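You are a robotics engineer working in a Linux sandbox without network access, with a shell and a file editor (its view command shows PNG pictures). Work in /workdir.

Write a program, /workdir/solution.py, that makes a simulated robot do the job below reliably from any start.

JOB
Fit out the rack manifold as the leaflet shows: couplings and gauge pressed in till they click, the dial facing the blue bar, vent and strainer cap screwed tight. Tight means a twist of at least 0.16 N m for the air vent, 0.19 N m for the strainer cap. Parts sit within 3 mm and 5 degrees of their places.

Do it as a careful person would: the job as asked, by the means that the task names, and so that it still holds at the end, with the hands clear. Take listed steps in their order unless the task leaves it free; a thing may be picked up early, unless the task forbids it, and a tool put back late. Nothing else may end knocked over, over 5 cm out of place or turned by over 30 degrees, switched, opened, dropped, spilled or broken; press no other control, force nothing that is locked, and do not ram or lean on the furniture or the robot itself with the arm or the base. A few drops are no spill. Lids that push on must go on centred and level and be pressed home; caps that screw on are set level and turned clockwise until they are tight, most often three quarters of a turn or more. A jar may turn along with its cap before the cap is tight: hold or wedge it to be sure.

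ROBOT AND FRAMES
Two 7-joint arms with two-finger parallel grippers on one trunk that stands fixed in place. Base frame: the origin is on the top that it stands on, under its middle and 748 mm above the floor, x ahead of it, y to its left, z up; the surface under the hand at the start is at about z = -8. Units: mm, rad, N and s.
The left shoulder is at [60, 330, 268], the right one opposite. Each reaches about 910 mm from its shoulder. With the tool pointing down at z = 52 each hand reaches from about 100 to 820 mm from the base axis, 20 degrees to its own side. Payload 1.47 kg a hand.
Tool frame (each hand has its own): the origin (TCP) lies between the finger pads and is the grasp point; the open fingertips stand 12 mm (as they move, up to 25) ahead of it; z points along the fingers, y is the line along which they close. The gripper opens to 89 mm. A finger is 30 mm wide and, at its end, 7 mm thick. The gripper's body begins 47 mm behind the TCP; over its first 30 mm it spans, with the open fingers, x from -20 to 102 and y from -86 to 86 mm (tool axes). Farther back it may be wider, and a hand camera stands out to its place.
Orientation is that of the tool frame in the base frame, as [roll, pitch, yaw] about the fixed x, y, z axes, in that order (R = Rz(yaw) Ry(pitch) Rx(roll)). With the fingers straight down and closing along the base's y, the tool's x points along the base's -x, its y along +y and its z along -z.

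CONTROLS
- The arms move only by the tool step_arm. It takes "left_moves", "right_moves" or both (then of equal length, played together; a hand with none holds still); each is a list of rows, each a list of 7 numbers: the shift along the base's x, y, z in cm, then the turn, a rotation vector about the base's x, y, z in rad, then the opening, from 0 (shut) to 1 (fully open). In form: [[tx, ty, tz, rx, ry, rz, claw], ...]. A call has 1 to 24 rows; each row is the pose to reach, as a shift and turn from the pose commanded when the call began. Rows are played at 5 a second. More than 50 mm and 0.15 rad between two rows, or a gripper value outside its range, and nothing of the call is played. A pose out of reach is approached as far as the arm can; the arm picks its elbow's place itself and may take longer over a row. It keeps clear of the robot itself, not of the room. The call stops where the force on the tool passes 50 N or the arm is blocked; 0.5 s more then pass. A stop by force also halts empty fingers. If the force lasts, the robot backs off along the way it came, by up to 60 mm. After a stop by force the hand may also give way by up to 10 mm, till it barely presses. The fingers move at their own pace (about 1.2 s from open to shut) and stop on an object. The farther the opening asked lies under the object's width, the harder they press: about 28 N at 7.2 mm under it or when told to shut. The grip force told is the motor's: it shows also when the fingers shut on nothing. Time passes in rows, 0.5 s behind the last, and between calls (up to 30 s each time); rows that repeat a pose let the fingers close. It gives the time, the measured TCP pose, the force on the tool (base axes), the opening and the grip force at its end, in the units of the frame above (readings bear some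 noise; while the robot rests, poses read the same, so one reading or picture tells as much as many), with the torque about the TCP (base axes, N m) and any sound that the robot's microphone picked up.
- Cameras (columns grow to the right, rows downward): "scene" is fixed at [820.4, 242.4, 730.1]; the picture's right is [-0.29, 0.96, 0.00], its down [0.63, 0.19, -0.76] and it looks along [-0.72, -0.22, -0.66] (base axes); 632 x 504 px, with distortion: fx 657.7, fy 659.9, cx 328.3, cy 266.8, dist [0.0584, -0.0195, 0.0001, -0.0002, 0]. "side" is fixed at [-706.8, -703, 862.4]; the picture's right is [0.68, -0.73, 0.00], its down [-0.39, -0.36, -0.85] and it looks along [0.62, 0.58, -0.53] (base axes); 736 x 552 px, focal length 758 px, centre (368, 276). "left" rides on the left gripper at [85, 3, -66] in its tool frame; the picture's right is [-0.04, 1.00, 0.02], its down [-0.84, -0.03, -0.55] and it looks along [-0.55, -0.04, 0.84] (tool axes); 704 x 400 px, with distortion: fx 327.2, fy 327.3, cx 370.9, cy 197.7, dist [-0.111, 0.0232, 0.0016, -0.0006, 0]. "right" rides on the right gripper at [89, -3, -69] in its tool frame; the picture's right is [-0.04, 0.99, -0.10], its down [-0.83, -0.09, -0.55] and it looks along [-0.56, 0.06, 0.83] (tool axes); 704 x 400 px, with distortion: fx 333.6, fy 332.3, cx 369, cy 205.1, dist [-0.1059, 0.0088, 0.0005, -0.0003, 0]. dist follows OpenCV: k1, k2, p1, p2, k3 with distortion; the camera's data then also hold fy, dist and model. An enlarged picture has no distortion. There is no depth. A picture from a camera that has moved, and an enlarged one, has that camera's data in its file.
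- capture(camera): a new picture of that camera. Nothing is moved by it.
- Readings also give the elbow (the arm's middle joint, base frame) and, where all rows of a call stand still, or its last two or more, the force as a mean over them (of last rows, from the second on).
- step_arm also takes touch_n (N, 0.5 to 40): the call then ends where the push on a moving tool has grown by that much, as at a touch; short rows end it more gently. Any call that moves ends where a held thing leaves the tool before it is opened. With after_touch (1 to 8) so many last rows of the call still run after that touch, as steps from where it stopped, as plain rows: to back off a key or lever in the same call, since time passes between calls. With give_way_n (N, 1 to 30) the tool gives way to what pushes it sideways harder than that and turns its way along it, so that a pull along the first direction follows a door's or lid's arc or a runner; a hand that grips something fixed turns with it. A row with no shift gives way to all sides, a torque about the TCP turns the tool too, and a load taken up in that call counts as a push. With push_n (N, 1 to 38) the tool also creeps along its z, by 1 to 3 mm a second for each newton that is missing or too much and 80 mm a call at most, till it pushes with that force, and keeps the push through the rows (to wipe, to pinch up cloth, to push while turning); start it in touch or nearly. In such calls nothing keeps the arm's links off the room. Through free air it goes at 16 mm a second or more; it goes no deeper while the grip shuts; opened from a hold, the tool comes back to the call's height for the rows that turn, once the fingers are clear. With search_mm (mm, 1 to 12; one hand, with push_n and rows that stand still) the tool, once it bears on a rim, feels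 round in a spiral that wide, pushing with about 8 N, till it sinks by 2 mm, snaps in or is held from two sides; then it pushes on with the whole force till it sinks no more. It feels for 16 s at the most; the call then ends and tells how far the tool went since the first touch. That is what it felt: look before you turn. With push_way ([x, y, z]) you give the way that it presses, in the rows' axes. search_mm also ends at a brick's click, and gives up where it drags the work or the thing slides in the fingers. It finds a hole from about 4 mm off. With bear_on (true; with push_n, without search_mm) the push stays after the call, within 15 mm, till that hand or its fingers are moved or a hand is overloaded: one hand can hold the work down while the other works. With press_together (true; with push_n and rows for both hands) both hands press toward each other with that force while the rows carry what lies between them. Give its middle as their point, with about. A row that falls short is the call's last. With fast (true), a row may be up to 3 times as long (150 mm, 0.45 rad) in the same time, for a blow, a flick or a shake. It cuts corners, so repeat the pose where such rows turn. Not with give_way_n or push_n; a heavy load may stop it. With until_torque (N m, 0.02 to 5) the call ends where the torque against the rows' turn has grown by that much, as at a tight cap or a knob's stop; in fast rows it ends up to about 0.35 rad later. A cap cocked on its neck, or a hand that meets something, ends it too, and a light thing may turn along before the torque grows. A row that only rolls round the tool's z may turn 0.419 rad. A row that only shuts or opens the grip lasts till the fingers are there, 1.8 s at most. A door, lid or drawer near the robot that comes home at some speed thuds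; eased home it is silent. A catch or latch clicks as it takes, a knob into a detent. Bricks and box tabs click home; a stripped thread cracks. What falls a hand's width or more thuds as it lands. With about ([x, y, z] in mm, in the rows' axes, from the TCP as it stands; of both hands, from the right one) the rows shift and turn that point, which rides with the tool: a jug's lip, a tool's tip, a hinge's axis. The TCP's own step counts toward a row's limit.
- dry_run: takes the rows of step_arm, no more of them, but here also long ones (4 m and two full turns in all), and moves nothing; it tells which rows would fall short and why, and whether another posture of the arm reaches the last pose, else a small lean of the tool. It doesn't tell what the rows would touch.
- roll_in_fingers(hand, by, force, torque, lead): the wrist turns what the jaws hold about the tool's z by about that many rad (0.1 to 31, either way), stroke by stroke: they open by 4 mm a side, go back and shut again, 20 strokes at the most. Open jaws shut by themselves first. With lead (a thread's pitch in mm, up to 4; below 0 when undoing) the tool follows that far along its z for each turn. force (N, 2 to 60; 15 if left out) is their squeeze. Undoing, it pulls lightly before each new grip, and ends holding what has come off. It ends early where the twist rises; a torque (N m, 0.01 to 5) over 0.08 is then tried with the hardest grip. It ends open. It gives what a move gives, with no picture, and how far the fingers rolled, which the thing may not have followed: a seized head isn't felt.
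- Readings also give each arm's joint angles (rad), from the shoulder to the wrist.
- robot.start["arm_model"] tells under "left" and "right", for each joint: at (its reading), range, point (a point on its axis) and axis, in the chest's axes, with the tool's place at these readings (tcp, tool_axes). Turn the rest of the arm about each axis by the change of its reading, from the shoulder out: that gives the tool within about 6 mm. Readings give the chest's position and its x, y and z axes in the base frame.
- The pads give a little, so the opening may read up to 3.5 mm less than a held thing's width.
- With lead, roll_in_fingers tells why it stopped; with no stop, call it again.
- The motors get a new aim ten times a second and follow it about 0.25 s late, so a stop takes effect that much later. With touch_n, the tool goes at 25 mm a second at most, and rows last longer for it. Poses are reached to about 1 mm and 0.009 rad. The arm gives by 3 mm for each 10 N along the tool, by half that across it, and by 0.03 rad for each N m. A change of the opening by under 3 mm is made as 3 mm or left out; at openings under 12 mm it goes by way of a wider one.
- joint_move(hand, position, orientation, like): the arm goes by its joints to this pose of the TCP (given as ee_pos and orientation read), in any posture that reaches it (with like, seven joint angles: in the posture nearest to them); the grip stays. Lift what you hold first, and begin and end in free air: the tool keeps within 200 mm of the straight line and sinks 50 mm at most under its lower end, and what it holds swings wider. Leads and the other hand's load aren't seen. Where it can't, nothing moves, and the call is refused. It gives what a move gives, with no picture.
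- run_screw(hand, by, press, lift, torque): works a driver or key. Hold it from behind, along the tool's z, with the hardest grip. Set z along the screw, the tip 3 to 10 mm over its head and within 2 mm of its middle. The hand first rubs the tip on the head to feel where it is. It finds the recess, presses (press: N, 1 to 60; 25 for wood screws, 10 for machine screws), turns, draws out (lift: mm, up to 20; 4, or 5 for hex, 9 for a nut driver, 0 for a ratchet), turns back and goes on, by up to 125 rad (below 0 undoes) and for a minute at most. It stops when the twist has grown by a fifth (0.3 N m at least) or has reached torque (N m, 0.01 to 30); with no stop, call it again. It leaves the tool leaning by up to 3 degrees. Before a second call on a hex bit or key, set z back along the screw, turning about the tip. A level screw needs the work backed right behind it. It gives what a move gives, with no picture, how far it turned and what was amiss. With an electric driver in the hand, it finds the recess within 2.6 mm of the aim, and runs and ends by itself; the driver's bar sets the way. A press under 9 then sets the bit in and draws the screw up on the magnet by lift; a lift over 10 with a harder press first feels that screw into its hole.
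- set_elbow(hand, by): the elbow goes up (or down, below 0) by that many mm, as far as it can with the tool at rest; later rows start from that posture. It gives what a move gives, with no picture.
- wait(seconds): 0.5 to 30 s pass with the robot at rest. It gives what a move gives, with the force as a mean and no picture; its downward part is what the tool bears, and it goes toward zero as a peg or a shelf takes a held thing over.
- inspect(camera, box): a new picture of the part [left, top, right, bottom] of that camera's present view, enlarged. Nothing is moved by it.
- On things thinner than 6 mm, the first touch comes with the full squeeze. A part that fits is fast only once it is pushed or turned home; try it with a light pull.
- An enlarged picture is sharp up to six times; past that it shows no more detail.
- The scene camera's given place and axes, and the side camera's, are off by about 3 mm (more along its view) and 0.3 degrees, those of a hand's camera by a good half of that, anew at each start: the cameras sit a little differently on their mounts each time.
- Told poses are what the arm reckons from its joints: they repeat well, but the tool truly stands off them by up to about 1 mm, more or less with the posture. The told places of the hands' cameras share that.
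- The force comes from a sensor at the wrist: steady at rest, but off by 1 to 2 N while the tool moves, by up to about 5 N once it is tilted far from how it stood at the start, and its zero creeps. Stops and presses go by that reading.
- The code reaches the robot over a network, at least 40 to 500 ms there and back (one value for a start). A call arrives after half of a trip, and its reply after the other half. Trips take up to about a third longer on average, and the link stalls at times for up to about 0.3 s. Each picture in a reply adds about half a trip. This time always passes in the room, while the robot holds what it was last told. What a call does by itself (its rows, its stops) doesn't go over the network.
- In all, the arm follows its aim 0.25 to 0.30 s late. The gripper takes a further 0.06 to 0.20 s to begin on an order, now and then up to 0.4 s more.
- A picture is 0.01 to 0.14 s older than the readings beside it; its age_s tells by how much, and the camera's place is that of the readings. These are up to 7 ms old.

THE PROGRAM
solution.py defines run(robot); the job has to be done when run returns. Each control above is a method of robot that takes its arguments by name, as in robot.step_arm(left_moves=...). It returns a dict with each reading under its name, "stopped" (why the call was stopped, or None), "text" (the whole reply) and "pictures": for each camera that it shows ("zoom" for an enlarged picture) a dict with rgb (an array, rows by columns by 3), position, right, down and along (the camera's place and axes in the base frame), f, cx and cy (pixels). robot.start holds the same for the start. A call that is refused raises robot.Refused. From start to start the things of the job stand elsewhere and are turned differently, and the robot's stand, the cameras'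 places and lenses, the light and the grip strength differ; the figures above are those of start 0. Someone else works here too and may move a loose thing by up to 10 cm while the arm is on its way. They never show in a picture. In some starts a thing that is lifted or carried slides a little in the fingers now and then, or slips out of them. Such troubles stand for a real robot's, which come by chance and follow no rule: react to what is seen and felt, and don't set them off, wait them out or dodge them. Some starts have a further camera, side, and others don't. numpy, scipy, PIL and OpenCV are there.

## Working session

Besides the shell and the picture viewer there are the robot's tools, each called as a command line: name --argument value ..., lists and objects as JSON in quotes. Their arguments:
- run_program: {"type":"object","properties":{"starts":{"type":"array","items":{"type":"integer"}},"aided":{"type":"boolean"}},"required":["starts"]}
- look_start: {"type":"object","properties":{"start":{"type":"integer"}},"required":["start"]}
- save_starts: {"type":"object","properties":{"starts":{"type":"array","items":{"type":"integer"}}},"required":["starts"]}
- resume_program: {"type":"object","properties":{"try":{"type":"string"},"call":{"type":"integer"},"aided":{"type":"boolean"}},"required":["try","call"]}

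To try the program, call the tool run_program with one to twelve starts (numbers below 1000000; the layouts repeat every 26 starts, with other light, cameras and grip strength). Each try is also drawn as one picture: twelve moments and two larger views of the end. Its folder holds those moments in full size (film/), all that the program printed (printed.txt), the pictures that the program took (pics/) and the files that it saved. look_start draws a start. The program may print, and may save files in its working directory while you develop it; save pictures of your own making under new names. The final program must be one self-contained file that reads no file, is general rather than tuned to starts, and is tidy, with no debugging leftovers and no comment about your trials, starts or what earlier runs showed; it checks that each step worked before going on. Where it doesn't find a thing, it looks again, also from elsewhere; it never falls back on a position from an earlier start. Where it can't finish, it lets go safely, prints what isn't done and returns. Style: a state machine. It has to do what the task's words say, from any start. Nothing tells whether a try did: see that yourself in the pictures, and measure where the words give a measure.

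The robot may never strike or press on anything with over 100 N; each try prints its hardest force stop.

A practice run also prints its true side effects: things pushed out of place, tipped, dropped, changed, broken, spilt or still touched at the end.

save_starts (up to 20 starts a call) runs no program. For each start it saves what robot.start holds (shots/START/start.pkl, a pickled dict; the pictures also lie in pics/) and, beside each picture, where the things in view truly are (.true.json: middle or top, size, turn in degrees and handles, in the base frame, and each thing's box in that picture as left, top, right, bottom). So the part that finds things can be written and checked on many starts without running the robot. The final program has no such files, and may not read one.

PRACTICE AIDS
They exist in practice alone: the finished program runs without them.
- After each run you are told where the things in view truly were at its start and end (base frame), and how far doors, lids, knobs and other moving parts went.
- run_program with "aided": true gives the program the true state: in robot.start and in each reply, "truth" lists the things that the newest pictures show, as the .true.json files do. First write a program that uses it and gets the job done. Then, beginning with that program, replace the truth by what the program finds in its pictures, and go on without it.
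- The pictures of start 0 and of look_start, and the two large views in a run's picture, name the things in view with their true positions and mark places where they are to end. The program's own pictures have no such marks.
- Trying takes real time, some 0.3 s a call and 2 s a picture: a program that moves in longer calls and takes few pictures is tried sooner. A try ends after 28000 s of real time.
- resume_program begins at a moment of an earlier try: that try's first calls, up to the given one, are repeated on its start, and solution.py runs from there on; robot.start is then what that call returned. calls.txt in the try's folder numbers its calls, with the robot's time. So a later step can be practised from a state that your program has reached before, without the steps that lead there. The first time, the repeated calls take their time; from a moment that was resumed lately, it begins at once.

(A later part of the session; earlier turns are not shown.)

View /workdir/view/m1.png

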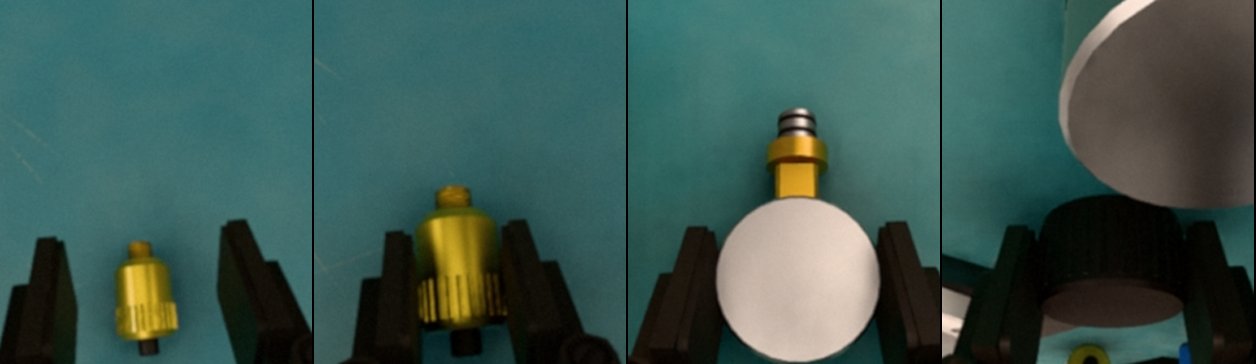

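```bash
cd /workdir && ls src tools exp && cat src/00_head.py src/05_dbg.py src/10_geometry.py src/20_arm.py
```

```text
exp:
b3.py
base.py
base2.py
e1.py
e10.py
e11.py
e12.py
e13.py
e2.py
e3.py
e4.py
e5.py
e6.py
e7.py
e8.py
e9.py
mk.sh
s1.py

src:
00_head.py
05_dbg.py
10_geometry.py
20_arm.py
30_view.py
40_rig.py
50_plan.py
60_manifold.py

tools:
build.py
cam.py
carve.py
fitc.py
leaf.py
log.sh
manifolds.pkl
meas1.py
mock.py
mont.py
off.py
ov.py
plot.py
selfc.py
truth.py
from functools import cached_property

import cv2
import numpy as np
from scipy import ndimage
from scipy.optimize import least_squares
from scipy.sparse.csgraph import dijkstra
from scipy.spatial.transform import Rotation

import pickle as _pickle, time as _time
np.set_printoptions(suppress=True, linewidth=200, precision=2)
class DBG:
    views = []; notes = []; t0 = _time.time(); rig = None; n = 0; f = None; truth = {}; off = False
    @classmethod
    def log(c, *a):
        if c.off: return print(*a) if c.off == 'print' else None
        if c.f is None: c.f = open('log.txt', 'w')
        print('[%d %.0fs cpu%.0f real%.0f]' % (c.n, c.rig.readings['time'] if c.rig else 0, _time.process_time(), _time.time() - c.t0), *[round(float(x), 2) if isinstance(x, (float, np.floating)) else x for x in a], file=c.f, flush=True)
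    @classmethod
    def call(c, rig, control, args, r):
        c.rig = rig; c.n += 1
        if 'truth' in r: c.truth = r['truth']
        if control in ('capture', 'inspect'): return
        h = args.get('hand') or ('left' if 'left_moves' in args else 'right')
        ex = {k: v for k, v in r.items() if not k.startswith(('stopped', 'text', 'time', 'truth', 'pictures', 'chest', 'arm_model', 'left_', 'right_')) and 'joints allow' not in k}
        op = {k: v for k, v in args.items() if k not in ('hand', 'left_moves', 'right_moves', 'position', 'orientation', 'like')}
        if control == 'dry_run': return c.log('  . dry', ex)
        c.log('  .', control[:5], h[0], op or '', r[h + '_ee_pos'], 'F', r[h + '_force'], 'T', r[h + '_ft_torque'], 'w', r[h + '_width'], r[h + '_gripper_force'], 'q', np.round(r[h + '_joint angles'], 2), (r['stopped'] or '')[:130], ex or '')
    @classmethod
    def view(c, v):
        v.n = c.n; c.views.append(dict(png=cv2.imencode(".png", v.rgb)[1], focal=v.focal, middle=v.middle, distortion=v.distortion, n=c.n, camera=v.camera, pose=v.pose.copy(), told=v.told, balls=v.robot_balls.astype(np.float32), truth=c.truth))
    @classmethod
    def note(c, tag, **k): c.notes.append(dict(tag=tag, n=c.n, **k))
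    @classmethod
    def dump(c): _pickle.dump(dict(views=c.views, notes=c.notes), open('dbg.pkl', 'wb'))


# ----------------------------------------------------------------------------
# Geometry
# ----------------------------------------------------------------------------
EX, EY, UP = np.eye(3)


def norm(v):
    return np.linalg.norm(v, axis=-1)


def unit(v):
    v = np.asarray(v, float)
    return v / np.maximum(norm(v), 1e-9)[..., None]


def level(angle):
    """The level unit vector that has this heading."""
    return np.array([np.cos(angle), np.sin(angle), 0.0])


def heading(v):
    return float(np.arctan2(v[1], v[0]))


def wrap(angle):
    return (angle + np.pi) % (2 * np.pi) - np.pi


def around(count):
    return np.arange(count) * 2 * np.pi / count


def angle_between(a, b):
    return float(np.arccos(np.clip(unit(a) @ unit(b), -1, 1)))


def turn(vector):
    return Rotation.from_rotvec(vector).as_matrix()


def turn_between(start, end):
    """Rotation vector, in base axes, from the axes of one pose to those of another."""
    return Rotation.from_matrix(end[..., :3, :3] @ np.swapaxes(start[..., :3, :3], -1, -2)).as_rotvec()


def axes_from(z, x):
    """Right-handed axes with the given z and with x as near as may be to the given x."""
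    z = unit(z)
    y = np.cross(z, x)
    if norm(y) < 1e-6:
        y = np.cross(z, np.roll(z, 1) * [1, -1, 1])
    y = unit(y)
    return np.stack([np.cross(y, z), y, z], 1)


def pose_of(axes, place):
    pose = np.eye(4)
    pose[:3, :3], pose[:3, 3] = axes, place
    return pose


def inverse(pose):
    return pose_of(pose[:3, :3].T, -pose[:3, :3].T @ pose[:3, 3])


def carry(pose, points):
    return np.asarray(points, float) @ pose[:3, :3].T + pose[:3, 3]


def shifted(pose, shift):
    return pose_of(pose[:3, :3], pose[:3, 3] + shift)


def turned(pose, vector, about=None):
    about = pose[:3, 3] if about is None else about
    axes = turn(vector)
    return pose_of(axes @ pose[:3, :3], about + axes @ (pose[:3, 3] - about))


class Box:
    def __init__(self, pose, low, high):
        low, high = np.array(low, float), np.array(high, float)
        self.centre, self.axes, self.half = carry(pose, (low + high) / 2), pose[:3, :3], (high - low) / 2
        self.extent = np.abs(self.axes) @ self.half

    def distance(self, points):
        out = np.abs((points - self.centre) @ self.axes) - self.half
        return norm(np.maximum(out, 0)) + np.minimum(out.max(-1), 0)


class Drum:
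    def __init__(self, start, end, radius):
        start, end = np.array(start, float), np.array(end, float)
        self.centre, self.axis = (start + end) / 2, unit(end - start)
        self.half, self.radius = norm(end - start) / 2, radius
        self.extent = np.abs(self.axis) * self.half + radius * np.sqrt(np.maximum(1 - self.axis ** 2, 0))

    def distance(self, points):
        offset = points - self.centre
        along = offset @ self.axis
        side = np.sqrt(np.maximum((offset ** 2).sum(-1) - along ** 2, 0)) - self.radius
        end = np.abs(along) - self.half
        return np.hypot(np.maximum(side, 0), np.maximum(end, 0)) + np.minimum(np.maximum(side, end), 0)


def clearance(solids, centres, radii, enough=40.0):
    """Least gap between each set of balls (one set a row) and the solids, capped at `enough`."""
    points = centres.reshape(-1, 3)
    radius = np.broadcast_to(radii, centres.shape[:-1]).reshape(-1)
    gap = np.full(len(points), enough)
    columns = np.ascontiguousarray(points.T, np.float32)
    reach = (radius + enough).astype(np.float32)
    for solid in solids:
        near = np.flatnonzero(np.abs(columns[1] - solid.centre[1]) < reach + solid.extent[1])
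        for k in (0, 2):
            near = near[np.abs(columns[k, near] - solid.centre[k]) < reach[near] + solid.extent[k]]
        if len(near):
            gap[near] = np.minimum(gap[near], solid.distance(points[near]) - radius[near])
    return gap.reshape(centres.shape[:-1]).min(-1)


# ----------------------------------------------------------------------------
# The robot's body: shape and kinematics
# ----------------------------------------------------------------------------
HANDS = ("left", "right")
FULL_OPENING = 88.7
PAD_HALF_WIDTH = 16.0
JOINT_MARGIN = 0.14
JOINT_STIFFNESS = np.array([1500, 1150, 750, 780, 800, 700, 800.0])  # N m per rad


def other(hand):
    return HANDS[hand == "left"]


def tip_reach(opening):
    """How far the fingertips stand ahead of the TCP at this opening."""
    return float(np.interp(opening, [0, 15, 30, 45, 60, 75, 89], [24.2, 24.8, 24.6, 23.4, 21.0, 17.2, 12.0]))


def finger_balls(opening):
    """Balls (x, y, z, radius; tool frame) that cover both fingers and their links."""
    tip, face = tip_reach(opening), opening / 2
    balls = [(x, face + 3.2, tip - z, 3.3) for x in (-13, -6.5, 0, 6.5, 13) for z in (3.1, 9)]
    balls += [(x, face + 3.2, tip - z, 3.5) for x in (-13, 0, 13) for z in (16, 23, 30, 37)]
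    balls += [(x, face + 8.5, tip - z, 4.3) for x in (-4, 4) for z in (12, 20, 28, 36)]
    balls += [(x, face + 9.5, tip - 46, 8.5) for x in (-7, 7)]
    balls += [(0, face + 26, tip - 61, 11), (0, face + 43 - opening / 8, tip - 69 - opening / 8, 11)]
    balls = np.array(balls)
    return np.vstack([balls, balls * [1, -1, 1, 1]])


def palm_balls(mount):
    """Balls that cover the gripper's body and the camera on its mount (tool frame)."""
    camera = mount[:3, 3] - 15 * mount[:3, 2]
    balls = [(x, y, -61, 15) for x in (-11, 11) for y in (-36, -12, 12, 36)]
    balls += [(0, y, -85, 31) for y in (-24, 0, 24)] + [(0, y, -115, 37) for y in (-16, 16)]
    balls += [(0, 0, -147, 46), (0, 0, -180, 42), (0, 42, -172, 16), (-42, 0, -94, 23), (-42, 0, -116, 23)]
    balls += [(*camera, 21), (*((camera + [37, 0, -125]) / 2), 14)]
    return np.array(balls)


def stand_solids(arms):
    """The post between the arms, and the plate and column under each arm."""
    solids = [Drum([0, 0, -30], [0, 0, 45], 53), Drum([0, 0, 0], [0, 0, 90], 40),
              Box(np.eye(4), [-118, -30, 78], [72, 30, 110]), Drum([0, 0, 100], [-210, 0, 920], 27)]
    for arm in arms:
        foot = arm.shoulder * [1, 1, 0]
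        solids += [Box(pose_of(np.eye(3), foot), [-93, -67, -30], [82, 67, 1]),
                   Drum(foot, foot + 12 * UP, 64), Drum(foot, arm.shoulder, 50)]
    return solids


class Arm:
    """Kinematics of one arm, for many postures at a time."""

    def __init__(self, model, chest):
        self.at = np.array(model["at"])
        self.low, self.high = np.array(model["range"]).T
        self.points = carry(chest, model["point"])
        self.axes = unit(model["axis"]) @ chest[:3, :3].T
        tool_axes = Rotation.from_matrix(np.array(model["tool_axes"]).T).as_matrix()
        self.tool = chest @ pose_of(tool_axes, model["tcp"])
        self.cross = np.array([np.cross(axis, np.eye(3)).T for axis in self.axes])
        self.shoulder = self.points[0]
        self.sense = np.sign(self.axes[0, 2])

    def chain(self, joints):
        """Points and axes of the joints, and the tool's pose, for each row of joint angles."""
        count = len(joints)
        sine, versine = np.sin(joints - self.at), 1 - np.cos(joints - self.at)
        axes = np.broadcast_to(np.eye(3), (count, 3, 3))
        place, last = np.broadcast_to(self.points[0], (count, 3)), self.points[0]
        points, directions = np.empty((count, 7, 3)), np.empty((count, 7, 3))
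        for k, cross in enumerate(self.cross):
            place, last = place + axes @ (self.points[k] - last), self.points[k]
            points[:, k], directions[:, k] = place, axes @ self.axes[k]
            axes = axes @ (np.eye(3) + sine[:, k, None, None] * cross + versine[:, k, None, None] * (cross @ cross))
        tool = np.tile(np.eye(4), (count, 1, 1))
        tool[:, :3, :3], tool[:, :3, 3] = axes @ self.tool[:3, :3], place + axes @ (self.tool[:3, 3] - last)
        return points, directions, tool

    def link_balls(self, points, directions):
        """Centres and radii of balls that cover the links from the shoulder to the flange."""
        shoulder, upper, elbow, wrist, flange = (points[:, k] for k in (0, 2, 3, 4, 6))
        at_shoulder, at_elbow, forearm, at_wrist, tool = (self.sense * directions[:, k] for k in (1, 3, 4, 5, 6))
        rise = unit(upper - shoulder)
        balls = [(shoulder + aside * at_shoulder + along * rise, radius) for aside, along, radius in (
            (0, 0, 56), (68, 0, 56), (72, 52, 52), (68, 105, 56), (0, 105, 54), (0, 160, 50), (0, 220, 52))]
        balls += [(elbow + 8 * at_elbow, 56), (elbow - 58 * at_elbow, 56)]
        balls += [(wrist - aside * at_elbow - back * forearm, radius) for aside, back, radius in (
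            (58, 270, 56), (0, 255, 50), (0, 200, 47), (0, 150, 47))]
        balls += [(wrist - aside * at_wrist - back * forearm, radius) for aside, back, radius in (
            (42, 105, 44), (58, 55, 40), (50, 0, 48), (-5, 0, 48))]
        balls += [(flange - 100 * tool, 48), (flange - 55 * tool, 43)]
        return np.stack([centre for centre, _ in balls], 1), np.array([radius for _, radius in balls], float)

    def solve(self, poses, joints, rounds=8):
        """Joint angles that reach the poses by least movement from `joints`, and which of them do."""
        joints = np.array(joints, float)
        open_rows = np.arange(len(joints))
        for count in range(rounds + 1):
            points, directions, tool = self.chain(joints[open_rows])
            goal = poses[open_rows]
            error = np.hstack([(goal[:, :3, 3] - tool[:, :3, 3]) / 300, turn_between(tool, goal)])
            busy = norm(error) > 1.5e-3
            open_rows = open_rows[busy]
            if count == rounds or not len(open_rows):
                break
            sweep = np.cross(directions[busy], tool[busy, None, :3, 3] - points[busy]) / 300
            effect = np.concatenate([sweep, directions[busy]], 2)
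            gram = np.swapaxes(effect, 1, 2) @ effect + 2e-3 * np.eye(6)
            step = (effect @ np.linalg.solve(gram, error[busy, :, None]))[..., 0]
            joints[open_rows] += step / np.maximum(np.abs(step).max(1, keepdims=True) / 0.5, 1)
        reached = np.ones(len(joints), bool)
        reached[open_rows] = False
        return joints, reached

    def postures(self, poses):
        """Postures of several kinds that reach the poses: (index of the pose, joint angles)."""
        offset = poses[:, :3, 3] - 240 * poses[:, :3, 2] - self.shoulder
        kinds = [(swing, roll) for swing in (0, -0.9, 0.9) for roll in (0, -1.7, 1.7)]
        index = np.repeat(np.flatnonzero(norm(offset) < 720), len(kinds))
        if not len(index):
            return index, np.empty((0, 7))
        swing, roll = np.tile(kinds, (len(index) // len(kinds), 1)).T
        span = norm(offset[index])
        seeds = np.zeros((len(index), 7))
        seeds[:, 0] = self.sense * np.arctan2(offset[index, 1], offset[index, 0]) + swing
        seeds[:, 1] = np.interp(span, [150, 400, 650], [-1.0, 0.1, 1.0])
        seeds[:, 2], seeds[:, 4], seeds[:, 5] = -0.8 * swing, roll, 1.2
        seeds[:, 3] = np.interp(span, [150, 400, 650], [2.7, 1.9, 0.8])
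        tool = self.chain(seeds)[2]
        wanted = poses[index, :3, 0]
        seeds[:, 6] = self.sense * np.arctan2((wanted * tool[:, :3, 1]).sum(1), (wanted * tool[:, :3, 0]).sum(1))
        joints, reached = self.solve(poses[index], seeds, 20)
        middle = (self.low + self.high) / 2
        joints = middle + wrap(joints - middle)
        good = reached & (self.room(joints) > JOINT_MARGIN)
        return index[good], joints[good]

    def room(self, joints):
        """How far the joint that is nearest to a limit stays from it."""
        return np.minimum(joints - self.low, self.high - joints).min(-1)

    def strain(self, joints):
        """A cost for postures that are near a limit, near a singular pose or much twisted."""
        near_limit = np.maximum(0.55 - np.minimum(joints - self.low, self.high - joints), 0).sum(-1)
        singular = np.maximum(0.45 - np.abs(joints[..., 5]), 0) + np.maximum(0.9 - joints[..., 3], 0)
        return 3 * near_limit + 3 * singular + 0.25 * joints[..., 2] ** 2 + 0.06 * joints[..., 4] ** 2

    def compliance(self, joints):
        """The shift (mm) and turn (rad) of the tool for each N and N m that acts on it."""
        points, directions, tool = (item[0] for item in self.chain(joints[None]))
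        effect = np.hstack([np.cross(directions, tool[:3, 3] - points) / 1000, directions]).T
        give = effect / JOINT_STIFFNESS @ effect.T
        give[:3] *= 1000
        give[:3, :3] += 0.13 * (np.eye(3) + np.outer(tool[:3, 2], tool[:3, 2]))
        give[3:, 3:] += 0.03 * np.eye(3)
        return give
```

```bash
cd /workdir && cat src/30_view.py src/40_rig.py
```

```text
# ----------------------------------------------------------------------------
# Pictures
# ----------------------------------------------------------------------------
def ramp(value, low, high):
    """Rises from 0 at `low` to 1 at `high` (or falls, where `high` is the smaller)."""
    return np.clip((value - low) / (high - low), 0, 1)


def sample(image, pixels, outside=0.0):
    return ndimage.map_coordinates(image, [pixels[..., 1], pixels[..., 0]], order=1, cval=outside)


def disc(radius):
    return cv2.getStructuringElement(cv2.MORPH_ELLIPSE, (2 * radius + 1,) * 2)


def lattice(low, high, pitch, height):
    """Level grid of places; its rows run along x, its columns along y."""
    x, y = np.meshgrid(np.arange(low[0], high[0], pitch), np.arange(low[1], high[1], pitch), indexing="ij")
    return np.stack([x, y, np.full_like(x, height)], -1)


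class View:
    """A picture and the camera that took it."""

    def __init__(self, picture, camera, correction):
        self.camera = camera
        self.rgb = np.ascontiguousarray(picture["rgb"], np.uint8)
        axes = np.stack([picture["right"], picture["down"], picture["along"]], 1)
        self.told = pose_of(Rotation.from_matrix(axes).as_matrix(), picture["position"])
        self.pose = self.told @ correction
        self.focal = np.array([picture["f"], picture.get("fy", picture["f"])], float)
        self.middle = np.array([picture["cx"], picture["cy"]]) - 0.5
        self.distortion = np.array(picture.get("dist", np.zeros(5)), float)
        self.size = np.array(self.rgb.shape[1::-1])
        self.robot_balls = np.empty((0, 4))

    @property
    def eye(self):
        return self.pose[:3, 3]

    def depth(self, points):
        return (points - self.eye) @ self.pose[:3, 2]

    def project(self, points):
        local = (np.asarray(points, float) - self.eye) @ self.pose[:3, :3]
        x, y = np.moveaxis(local[..., :2] / np.maximum(local[..., 2:], 1), -1, 0)
        if self.distortion.any():
            k1, k2, p1, p2, k3 = self.distortion
            r2 = np.minimum(x * x + y * y, 3)
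            grow = 1 + r2 * (k1 + r2 * (k2 + r2 * k3))
            skew = 2 * np.clip(p1 * y + p2 * x, -0.02, 0.02)
            x, y = x * (grow + skew) + p2 * r2, y * (grow + skew) + p1 * r2
        return np.stack([x, y], -1) * self.focal + self.middle

    def shows(self, points, border=0):
        pixels = self.project(points)
        return ((pixels >= border) & (pixels <= self.size - 1 - border)).all(-1) & (self.depth(points) > 20)

    def rays(self, pixels):
        flat = ((np.asarray(pixels, float) - self.middle) / self.focal).reshape(-1, 1, 2)
        flat = cv2.undistortPoints(flat, np.eye(3), self.distortion).reshape(np.shape(pixels))
        return flat @ self.pose[:3, :2].T + self.pose[:3, 2]

    def on_level(self, pixels, height):
        rays = self.rays(pixels)
        return self.eye + rays * (height - self.eye[2]) / np.minimum(rays[..., 2:], -1e-3)

    def flat(self, image, places, outside=0.0):
        """The values of an image of this view at a grid of places."""
        pixels = self.project(places).astype(np.float32)
        pixels[self.depth(places) < 20] = -9
        return cv2.remap(image, pixels, None, cv2.INTER_LINEAR, borderValue=outside)

    @cached_property
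    def grey(self):
        return self.rgb.mean(2, dtype=np.float32)

    def colour(self, name):
        red, green, blue = np.moveaxis(np.log(self.rgb + np.float32(12)), -1, 0)
        if name == "red":
            return ramp(red - np.maximum(green, blue), 0.4, 0.7)
        return ramp(blue - green, 0.2, 0.4) * ramp(blue - red, 0.3, 0.6)
# ----------------------------------------------------------------------------
# The robot's controls
# ----------------------------------------------------------------------------
class Setback(Exception):
    """A step did not work as it should."""


class Refusal(Setback):
    """The robot did not take a call."""


def rows_through(start, goals, step=30.0, swing=0.12):
    """Poses, at most `step` mm and `swing` rad apart, that lead straight from goal to goal."""
    poses = []
    for goal in goals:
        shift, spin = (goal - start)[:3, 3], turn_between(start, goal)
        count = max(1, int(np.ceil(max(norm(shift) / step, norm(spin) / swing))))
        poses += [shifted(turned(start, spin * k / count), shift * k / count) for k in range(1, count + 1)]
        start = goal
    return poses


class Rig:
    """Sends the calls and keeps the latest readings and the commanded poses."""

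    def __init__(self, robot):
        self.robot = robot
        self.readings = dict(robot.start)
        chest_axes = Rotation.from_matrix(np.array(self.readings["chest axes"]).T).as_matrix()
        chest = pose_of(chest_axes, self.readings["chest position"])
        self.arms = {hand: Arm(self.readings["arm_model"][hand], chest) for hand in HANDS}
        self.aim = {hand: self.pose(hand) for hand in HANDS}
        self.jaws = {hand: self.opening(hand) for hand in HANDS}
        self.lenses = dict(self.readings["pictures"])
        for camera in HANDS + ("scene",):
            if camera not in self.lenses:
                self.lenses[camera] = robot.capture(camera=camera)["pictures"][camera]
        self.corrections = {camera: np.eye(4) for camera in self.lenses}
        self.mounts = {hand: inverse(self.pose(hand)) @ View(self.lenses[hand], hand, np.eye(4)).told
                       for hand in HANDS}
        self.sounds = []

    def pose(self, hand):
        axes = Rotation.from_euler("xyz", self.readings[hand + "_orientation"]).as_matrix()
        return pose_of(axes, self.readings[hand + "_ee_pos"])

    def height(self, hand):
        return self.readings[hand + "_ee_pos"][2]

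    def joints(self, hand):
        return np.array(self.readings[hand + "_joint angles"])

    def opening(self, hand):
        return self.readings[hand + "_width"]

    def force(self, hand):
        return np.array(self.readings[hand + "_force"])

    def torque(self, hand):
        return np.array(self.readings[hand + "_ft_torque"])

    def balls(self, hand):
        """Balls (x, y, z, radius) that cover an arm and its hand as they stand."""
        arm = self.arms[hand]
        centres, radii = arm.link_balls(*arm.chain(self.joints(hand)[None])[:2])
        tool = np.vstack([palm_balls(self.mounts[hand]), finger_balls(self.opening(hand))])
        return np.vstack([np.c_[centres[0], radii], np.c_[carry(self.pose(hand), tool[:, :3]), tool[:, 3]]])

    def call(self, control, **arguments):
        try:
            reply = getattr(self.robot, control)(**arguments)
        except self.robot.Refused as refusal:
            raise Refusal(f"{control} was refused: {refusal}") from None
        self.readings.update(reply)
        if reply.get("heard"):
            self.sounds.append(str(reply["heard"]))
        DBG.call(self, control, arguments, reply)  #DBG
        return reply

    def follow(self, hand, poses, **options):
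        """Moves through the poses, one a row. Tells whether the move was stopped on its way."""
        claw = float(np.clip(self.jaws[hand] / FULL_OPENING, 0, 1))
        for first in range(0, len(poses), 24):
            start, part = self.aim[hand], poses[first:first + 24]
            rows = [[*((pose - start)[:3, 3] / 10).tolist(), *turn_between(start, pose).tolist(), claw]
                    for pose in part]
            reply = self.call("step_arm", **{hand + "_moves": rows}, **options)
            short = any("out of reach" in key for key in reply)
            self.aim[hand] = self.pose(hand) if reply["stopped"] or short else part[-1]
            if reply["stopped"]:
                return True
            if short and norm((self.pose(hand) - part[-1])[:3, 3]) > 2:
                raise Setback(f"the {hand} arm fell short of its pose")
        return False

    def glide(self, hand, goal, step=30.0, swing=0.12, rest=0, **options):
        """Moves straight to a pose. Tells whether the move was stopped on its way."""
        return self.follow(hand, rows_through(self.aim[hand], [goal], step, swing) + [goal] * rest, **options)

    def move(self, hand, goal, step=30.0, rest=0):
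        """Moves straight to a pose through free air."""
        if self.glide(hand, goal, step, rest=rest):
            raise Setback(f"the {hand} arm was stopped on its way")

    def rise(self, hand, by, step=30.0):
        self.move(hand, shifted(self.aim[hand], by * UP), step)

    def set_jaws(self, hand, opening):
        self.jaws[hand] = min(opening, FULL_OPENING)
        self.follow(hand, [self.aim[hand]] * 3)

    def swing(self, hand, joints, goal):
        """Moves by the joints to a pose, in the posture nearest to the given one."""
        angles = Rotation.from_matrix(goal[:3, :3]).as_euler("xyz")
        reply = self.call("joint_move", hand=hand, position=goal[:3, 3].tolist(), orientation=angles.tolist(),
                          like=joints.tolist())
        self.aim[hand] = self.pose(hand) if reply["stopped"] else goal
        if reply["stopped"]:
            raise Setback(f"the {hand} arm was stopped: {reply['stopped']}")

    def bear(self, hand, push, zero, contact):
        """Shifts the aim so that the tool bears straight down on `contact` with `push` N and no side force."""
        missing = push * UP - (self.force(hand) - zero)
        lever = (contact - self.pose(hand)[:3, 3]) / 1000
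        change = -self.arms[hand].compliance(self.joints(hand)) @ np.r_[missing, np.cross(lever, missing)]
        return self.glide(hand, shifted(turned(self.aim[hand], change[3:]), change[:3]), step=2.5, rest=2)

    def view_of(self, picture, camera):
        view = View(picture, camera, self.corrections[camera])
        view.robot_balls = np.vstack([self.balls(hand) for hand in HANDS])
        return view

    def look(self, camera):
        view = self.view_of(self.call("capture", camera=camera)["pictures"][camera], camera)
        DBG.view(view)  #DBG
        return view

    def blind_view(self, camera):
        """The camera's present geometry, without a new picture."""
        view = self.view_of(self.lenses[camera], camera)
        if camera in HANDS:
            view.pose = self.pose(camera) @ self.mounts[camera] @ self.corrections[camera]
        return view

    def zoom(self, camera, points, border):
        """An enlarged picture that shows the points and `border` mm around them."""
        whole, points = self.blind_view(camera), np.atleast_2d(points)
        pixels = whole.project(points)
        spare = (border * whole.focal[0] / np.maximum(whole.depth(points), 20))[:, None]
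        low = np.clip((pixels - spare).min(0), 0, whole.size - 16)
        high = np.clip((pixels + spare).max(0) + 1, low + 16, whole.size)
        box = [int(value) for value in (*low, *high)]
        view = self.view_of(self.call("inspect", camera=camera, box=box)["pictures"]["zoom"], camera)
        DBG.view(view)  #DBG
        return view
```

```bash
cd /workdir && cat src/50_plan.py src/60_manifold.py
```

```text
# ----------------------------------------------------------------------------
# Planning of clear postures and ways
# ----------------------------------------------------------------------------
TRAVEL_GAP = 10.0


def ball_gap(centres, radii, other_centres, other_radii):
    squares = ((centres ** 2).sum(-1)[..., :, None] + (other_centres ** 2).sum(-1)[..., None, :]
               - 2 * centres @ np.swapaxes(other_centres, -1, -2))
    return (np.sqrt(np.maximum(squares, 0)) - radii[:, None] - other_radii).min((-1, -2))


class Planner:
    """Plans for one arm, with its jaws at a given opening and perhaps a load, among given solids."""

    def __init__(self, rig, hand, solids, opening=None, load=None, other_parked=False):
        self.rig, self.hand, self.arm, self.solids = rig, hand, rig.arms[hand], solids
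        opening = max(rig.opening(hand), rig.jaws[hand]) if opening is None else opening
        palm = palm_balls(rig.mounts[hand]) + [0, 0, 0, 3]
        load = np.empty((0, 4)) if load is None else load
        self.tool = np.vstack([palm, finger_balls(opening), load])
        fingers = [(0, side * (opening / 2 + out), tip_reach(opening) - back, 20)
                   for side in (-1, 1) for out, back in ((4, 12), (30, 65))]
        self.rough_tool = np.vstack([palm[8:], fingers, load])
        self.columns = [Drum(arm.shoulder * [1, 1, 0], arm.shoulder, 70) for arm in rig.arms.values()]
        partner = rig.arms[other(hand)]
        posture = park_posture(partner) if other_parked else rig.joints(other(hand))
        points, directions, tool = partner.chain(posture[None])
        centres, radii = partner.link_balls(points, directions)
        self.partner = (np.vstack([centres[0], carry(tool[0], [[20, 0, -110], [0, 0, -30]])]), np.r_[radii, 100, 90])

    @staticmethod
    def placed(poses, balls):
        return balls[:, :3] @ np.swapaxes(poses[:, :3, :3], 1, 2) + poses[:, None, :3, 3]

    def tool_gap(self, poses, enough=20.0):
        """Gap between the hand alone and the room, for each pose."""
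        return clearance(self.solids, self.placed(poses, self.tool), self.tool[:, 3], enough)

    def gap(self, joints):
        """Gap between the whole arm and everything else, for each posture."""
        points, directions, poses = self.arm.chain(joints)
        links, link_radii = self.arm.link_balls(points, directions)
        outer = np.concatenate([links[:, 11:], self.placed(poses, self.rough_tool)], 1)
        radii = np.r_[link_radii[11:], self.rough_tool[:, 3]]
        own = np.min([clearance(self.columns, outer, radii, 20.0),
                      ball_gap(outer[:, 2:], radii[2:], links[:, :6], link_radii[:6]) - 18,
                      ball_gap(outer[:, 8:], radii[8:], links[:, 9:12], link_radii[9:12]) - 10,
                      ball_gap(outer, radii, *self.partner) - 14,
                      ball_gap(links[:, 5:11], link_radii[5:11], *self.partner) - 14], 0)
        room = np.minimum(self.tool_gap(poses), clearance(self.solids, links[:, 5:], link_radii[5:] + 10, 20.0))
        return np.where(own > 0, room, np.minimum(room, own))

    def trace(self, joints, ways):
        """Follows ways (one a row, each a series of poses) from postures.

        Gives the postures at their ends and the least gap on each; below 0 where the arm cannot follow.
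        """
        joints, least = joints.copy(), np.full(len(joints), np.inf)
        for k in range(ways.shape[1]):
            rows = np.flatnonzero(least > 0)
            if not len(rows):
                break
            found, reached = self.arm.solve(ways[rows, k], joints[rows])
            smooth = reached & (self.arm.room(found) > JOINT_MARGIN) & (np.abs(found - joints[rows]).max(1) < 0.7)
            joints[rows] = found
            least[rows] = np.minimum(least[rows], np.where(smooth, self.gap(found), -1))
        return joints, least

    def reach(self, poses, lift=0.0):
        """Clear postures that come straight down by `lift` onto the poses.

        Gives the index of the pose, the posture above it and a cost, one entry a posture.
        """
        poses = np.asarray(poses).reshape(-1, 4, 4)
        nothing = np.empty(0, int), np.empty((0, 7)), np.empty(0)
        clear = np.flatnonzero(self.tool_gap(poses, 1.0) > 0) if len(poses) else []
        if not len(clear):
            return nothing
        index, joints = self.arm.postures(poses[clear])
        if not len(index):
            return nothing
        gap = self.gap(joints)
        index, joints, gap = clear[index[gap > 0]], joints[gap > 0], gap[gap > 0]
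        cost = self.arm.strain(joints) + 2 * ramp(gap, 6, 0)
        if lift and len(index):
            ways = np.repeat(poses[index, None], 4, 1)
            ways[:, :, 2, 3] += lift * np.array([0.15, 0.4, 0.7, 1])
            joints, least = self.trace(joints, ways)
            index, joints, cost = index[least > 0], joints[least > 0], cost[least > 0]
        if not len(index):
            return nothing
        free = self.gap(joints) > 0.5 * TRAVEL_GAP
        return index[free], joints[free], np.maximum(cost, self.arm.strain(joints))[free]

    def effort(self, joints):
        """A cost for the way from the present posture."""
        return 0.12 * norm((joints - self.rig.joints(self.hand)) * [1, 1, 1, 1, 0.8, 0.8, 0.5])

    def raised(self, joints):
        """Postures with the tool ever higher above where `joints` has it."""
        pose, found = self.arm.chain(joints[None])[2][0], [joints]
        for height in (50, 120, 200, 280):
            posture, reached = self.arm.solve(shifted(pose, height * UP)[None], found[-1][None])
            if not reached[0]:
                break
            found.append(posture[0])
        return found[1:]

    def way(self, goal):
        """Postures that lead from the present one to `goal`, joined by straight lines in joint space."""
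        start = self.rig.joints(self.hand)
        ends = np.array([start, goal])
        end_gaps = self.gap(ends)
        upright = []
        for place, joints in zip(self.arm.chain(ends)[2][:, :3, 3], ends):
            swing = self.arm.sense * heading(place - self.arm.shoulder)
            upright += [[swing, -0.25, 0, 1.75, roll, 1.55, joints[6]] for roll in (0, joints[4])]
        nodes = np.array([start, goal, *self.raised(start), *self.raised(goal), *upright])
        chance = np.random.default_rng(0)
        checked = {}
        for extra in (0, 40, 80, 120):
            share = chance.random((extra, 1))
            strewn = (nodes[chance.integers(len(nodes), size=extra)] * share
                      + nodes[chance.integers(len(nodes), size=extra)] * (1 - share) + chance.normal(0, 0.3, (extra, 7)))
            fresh = strewn if extra else nodes[2:]
            fresh = fresh[(self.arm.room(fresh) > JOINT_MARGIN) & (self.gap(fresh) > TRAVEL_GAP)]
            nodes = np.vstack([nodes if extra else ends, fresh])
            route = self.shortest_clear_route(nodes, end_gaps, checked)
            if route:
                return list(nodes[route[1:]])
        raise Setback(f"no clear way for the {self.hand} arm")

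    def shortest_clear_route(self, nodes, end_gaps, checked):
        """The shortest route from node 0 to node 1; an edge is checked only once a route would use it."""
        lengths = norm((nodes[:, None] - nodes) * [1, 1, 1, 1, 0.6, 0.6, 0.3]) + 0.4
        for _ in range(150):
            for (a, b), clear in checked.items():
                if not clear:
                    lengths[a, b] = lengths[b, a] = np.inf
            before = dijkstra(lengths, indices=0, return_predecessors=True)[1]
            if before[1] < 0:
                return None
            route = [1]
            while route[0]:
                route.insert(0, int(before[route[0]]))
            for a, b in zip(route, route[1:]):
                if (a, b) not in checked:
                    span = np.abs(nodes[b] - nodes[a]).max()
                    share = np.linspace(0, 1, int(span / 0.03) + 2)
                    need = np.full(len(share), TRAVEL_GAP)
                    for node, distance in ((a, share * span), (b, (1 - share) * span)):
                        if node < 2:
                            need = np.minimum(need, end_gaps[node] - 1 + 15 * distance)
                    checked[a, b] = (self.gap(nodes[a] + share[:, None] * (nodes[b] - nodes[a])) >= need).all()
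                if not checked[a, b]:
                    break
            else:
                return route
        return None

    def legs(self, start, goal):
        """Cuts a line in joint space into legs on which the tool keeps near a straight line."""
        share = np.linspace(0, 1, 13)[:, None]
        places = self.arm.chain(start + share * (goal - start))[2][:, :3, 3]
        bow = norm(places - (places[0] + share * (places[-1] - places[0]))).max()
        dip = places[[0, -1], 2].min() - places[:, 2].min()
        if bow < 150 and dip < 35 and np.abs(goal - start).max() < 2.4:
            return [goal]
        middle = (start + goal) / 2
        return self.legs(start, middle) + self.legs(middle, goal)

    def steer(self, goal, pose):
        """Leads the tool row by row along the line to a posture, leaving the elbow to the robot."""
        start = self.rig.joints(self.hand)
        share = np.linspace(0, 1, int(np.abs(goal - start).sum() / 0.1) + 2)[1:, None]
        poses = list(self.arm.chain(start + share * (goal - start))[2])
        if self.rig.follow(self.hand, rows_through(self.rig.aim[self.hand], poses[:-1] + [pose])):
            raise Setback(f"the {self.hand} arm was stopped on its way")

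    def travel(self, goal, pose=None):
        """Brings the arm to the posture `goal` (and the tool exactly to `pose`) on a clear way."""
        for _ in range(5):
            stops = [self.rig.joints(self.hand)] + self.way(goal)
            legs = [leg for a, b in zip(stops, stops[1:]) for leg in self.legs(a, b)]
            ends = list(self.arm.chain(np.array(legs))[2])
            ends[-1] = ends[-1] if pose is None else pose
            for leg, end in zip(legs, ends):
                try:
                    self.rig.swing(self.hand, leg, end)
                except Refusal:
                    DBG.log("refused", leg.round(2))  #DBG
                    self.steer(leg, end)
                if leg is legs[-1]:
                    return
                if np.abs(self.rig.joints(self.hand) - leg).max() > 0.35:
                    DBG.log("posture off", (self.rig.joints(self.hand) - leg).round(2), leg.round(2))  #DBG
                    break
        raise Setback(f"the {self.hand} arm does not take the planned posture")


def park_posture(arm):
    """High up and turned outward, away from the work and from the other arm."""
    return np.array([arm.sense * np.sign(arm.shoulder[1]) * 2.3, -0.1, 0, 1.3, 0, 1.9, 0])


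# ----------------------------------------------------------------------------
# The manifold
# ----------------------------------------------------------------------------
# Its frame lies on the bench: x runs along the bars toward the gauge's end, y toward the red bar.
# Each port: the middle and the radius of its mouth, at scale 1.
PORTS = {
    "red 1": (-100, 30, 60.5, 6.7), "red 2": (-50, 30, 60.5, 6.7), "red 3": (0, 30, 60.5, 6.7),
    "blue 1": (-100, -30, 60.5, 6.7), "blue 2": (-50, -30, 60.5, 6.7), "blue 3": (0, -30, 60.5, 6.7),
    "vent": (137, -30, 60.5, 6.1), "gauge": (105, 30, 60.5, 6.7), "well": (69.5, -30, 84.5, 13.0),
}


class Manifold:
    def __init__(self, x, y, z, yaw, scale):
        self.numbers = np.array([x, y, z, yaw, scale], float)
        self.pose, self.scale = pose_of(turn(yaw * UP), [x, y, z]), scale

    def at(self, points):
        return carry(self.pose, np.asarray(points, float) * self.scale)

    def mouth(self, port):
        return self.at(PORTS[port][:3])

    def box(self, low, high):
        return Box(self.pose, np.multiply(low, self.scale), np.multiply(high, self.scale))


def dark_spots(view, height):
    """Places on a level plane where the picture shows a small dark hole in a bright rim."""
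    pitch = 1.25
    corners = view.on_level(view.size * [[0, 0], [1, 0], [0, 1], [1, 1]], height)[:, :2]
    low, high = (np.clip(bound, [-100, -850], [1050, 850]) for bound in (corners.min(0), corners.max(0)))
    if (high - low).min() < 100:
        return np.empty((0, 2))
    places = lattice(low, high, pitch, height)
    grey = np.log(view.flat(view.grey, places, 255) + 25)
    rim = cv2.morphologyEx(grey, cv2.MORPH_CLOSE, disc(7))
    _, _, stats, centres = cv2.connectedComponentsWithStats(((rim - grey > 0.7) & (rim > 4.7)).astype(np.uint8))
    width, length, area = stats[:, 2:].T * [[pitch], [pitch], [pitch ** 2]]
    good = (np.minimum(width, length) > 7) & (np.maximum(width, length) < 19) & (area > 0.58 * width * length)
    return low + centres[good, ::-1] * pitch


def find_manifold(view, bench):
    """The manifold whose pattern of ports and end caps fits the picture best, and how well it does."""
    height = bench + PORTS["vent"][2]
    spots = dark_spots(view, height) @ [1, 1j]
    model = np.array([complex(u, v) for name, (u, v, _, _) in PORTS.items() if name != "well"])
    a, b = np.nonzero(~np.eye(len(spots), dtype=bool))
    best, best_score = None, 0.0
    for first, second in ((0, 5), (2, 3), (1, 7), (4, 6)):
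        factor = (spots[b] - spots[a]) / (model[second] - model[first])
        fits = np.abs(np.abs(factor) - 1.03) < 0.14
        for origin, stretch in zip((spots[a] - factor * model[first])[fits], factor[fits]):
            misses = np.abs((origin + stretch * model)[:, None] - spots).min(1)
            if (misses < 5).sum() < 5:
                continue
            guess = Manifold(origin.real, origin.imag, height - PORTS["vent"][2] * abs(stretch),
                             np.angle(stretch), abs(stretch))
            score = ramp(misses, 7, 3).sum()
            for colour, v in (("red", 30), ("blue", -30)):
                for u in (-134, 171):
                    cap = guess.at([(u + du, v + dv, 45) for du in (-3, 0, 3) for dv in (-8, 8)])
                    score += sample(view.colour(colour), view.project(cap)).max()
            if score > best_score:
                best, best_score = guess, score
    return best, best_score


def fit_circle(points):
    """Centre, radius and spread of a circle through level points; strays count little."""
    weights = np.ones(len(points))
    for _ in range(5):
        terms = np.c_[2 * points, np.ones(len(points))] * weights[:, None]
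        *centre, rest = np.linalg.lstsq(terms, (points ** 2).sum(1) * weights, rcond=None)[0]
        radius = np.sqrt(max(rest + np.dot(centre, centre), 0))
        misses = np.abs(norm(points - centre) - radius)
        weights = 1 / (1 + (misses / (0.1 + 2 * np.median(misses))) ** 2)
    return np.array(centre), radius, np.percentile(misses, 80)


def see_mouth(view, manifold, port):
    """Where the picture shows the middle of an empty port's mouth, on the mouth's level; or None."""
    centre, radius = manifold.mouth(port), PORTS[port][3] * manifold.scale
    ways = np.array([level(angle) for angle in around(36)])
    steps = np.linspace(0, radius + 7, 60)
    if not view.shows(centre + ways * (radius + 2), 2).all() or unit(view.eye - centre)[2] < 0.6:
        return None
    for _ in range(3):
        rays = sample(view.grey, view.project(centre + ways[:, None] * steps[:, None]))
        dark, bright = np.percentile(rays[:, steps < radius], 25), np.median(rays.max(1))
        edge = dark + 0.3 * (bright - dark)
        first = (rays > edge).argmax(1)
        rows = np.flatnonzero(first)
        if bright < 1.8 * dark + 20 or len(rows) < 27:
            return None
        before, after = rays[rows, first[rows] - 1], rays[rows, first[rows]]
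        reach = steps[1] * (first[rows] - (after - edge) / (after - before))
        shift, found, spread = fit_circle(ways[rows, :2] * reach[:, None])
        centre = centre + [*shift, 0]
    grain = view.depth(centre) / view.focal[0]
    good = abs(found - radius) < 0.8 + 0.8 * grain and spread < 0.2 + 0.25 * grain
    DBG.note("mouth", port=port, r=found / manifold.scale, spread=spread, grain=grain, good=good)  #DBG
    return centre if good and norm(centre - manifold.mouth(port)) < 7 else None


def correction_of(numbers):
    return pose_of(turn(numbers[3:]), numbers[:3])


def adjust(manifold, views, glimpses):
    """Fits the manifold and the true seat of each camera to the mouths that the pictures show.

    `glimpses` holds, for some views, the manifold as that view alone suggests it.
    Corrects the views; gives the manifold and the correction of each camera.
    """
    cameras = sorted({view.camera for view in views})
    doubt = np.array([[1.2, 1.2, 1.8, 0.003, 0.003, 0.003]]) * [[1 if camera in HANDS else 2] for camera in cameras]
    corrections = {}
    for _ in range(2):
        sights = []
        for view in views:
            seen = {port: see_mouth(view, glimpses.get(view, manifold), port) for port in PORTS}
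            seen = {port: place for port, place in seen.items() if place is not None}
            if len(seen) >= 3:
                sights.append((view, np.array([PORTS[port][:3] for port in seen]),
                               unit(carry(inverse(view.pose), list(seen.values())))))

        def misfit(numbers):
            guess, seats = Manifold(*numbers[:5]), numbers[5:].reshape(-1, 6)
            rows = [seats.ravel(), (numbers[:5] - manifold.numbers) / [20, 20, 20, 0.1, 0.1]]
            for view, mouths, rays in sights:
                k = cameras.index(view.camera)
                local = carry(inverse(view.told @ correction_of(seats[k] * doubt[k])), guess.at(mouths))
                miss = local - rays * norm(local)[:, None]
                noise = 0.12 + 0.25 * local[:, 2].mean() / view.focal[0]
                rows += [(miss - miss.mean(0)).ravel() / noise, miss.mean(0) / (0.15 + 0.001 * norm(local).mean())]
                view.miss = miss @ view.told[:3, :3].T; view.mouths = mouths  #DBG
            return np.concatenate(rows)

        start = np.r_[manifold.numbers, np.zeros(doubt.size)]
        numbers = least_squares(misfit, start, loss="soft_l1", f_scale=1.5, x_scale="jac", max_nfev=15).x
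        manifold, glimpses = Manifold(*numbers[:5]), {}
        corrections = dict(zip(cameras, map(correction_of, numbers[5:].reshape(-1, 6) * doubt)))
        for view in views:
            view.pose = view.told @ corrections[view.camera]
    return manifold, corrections
```

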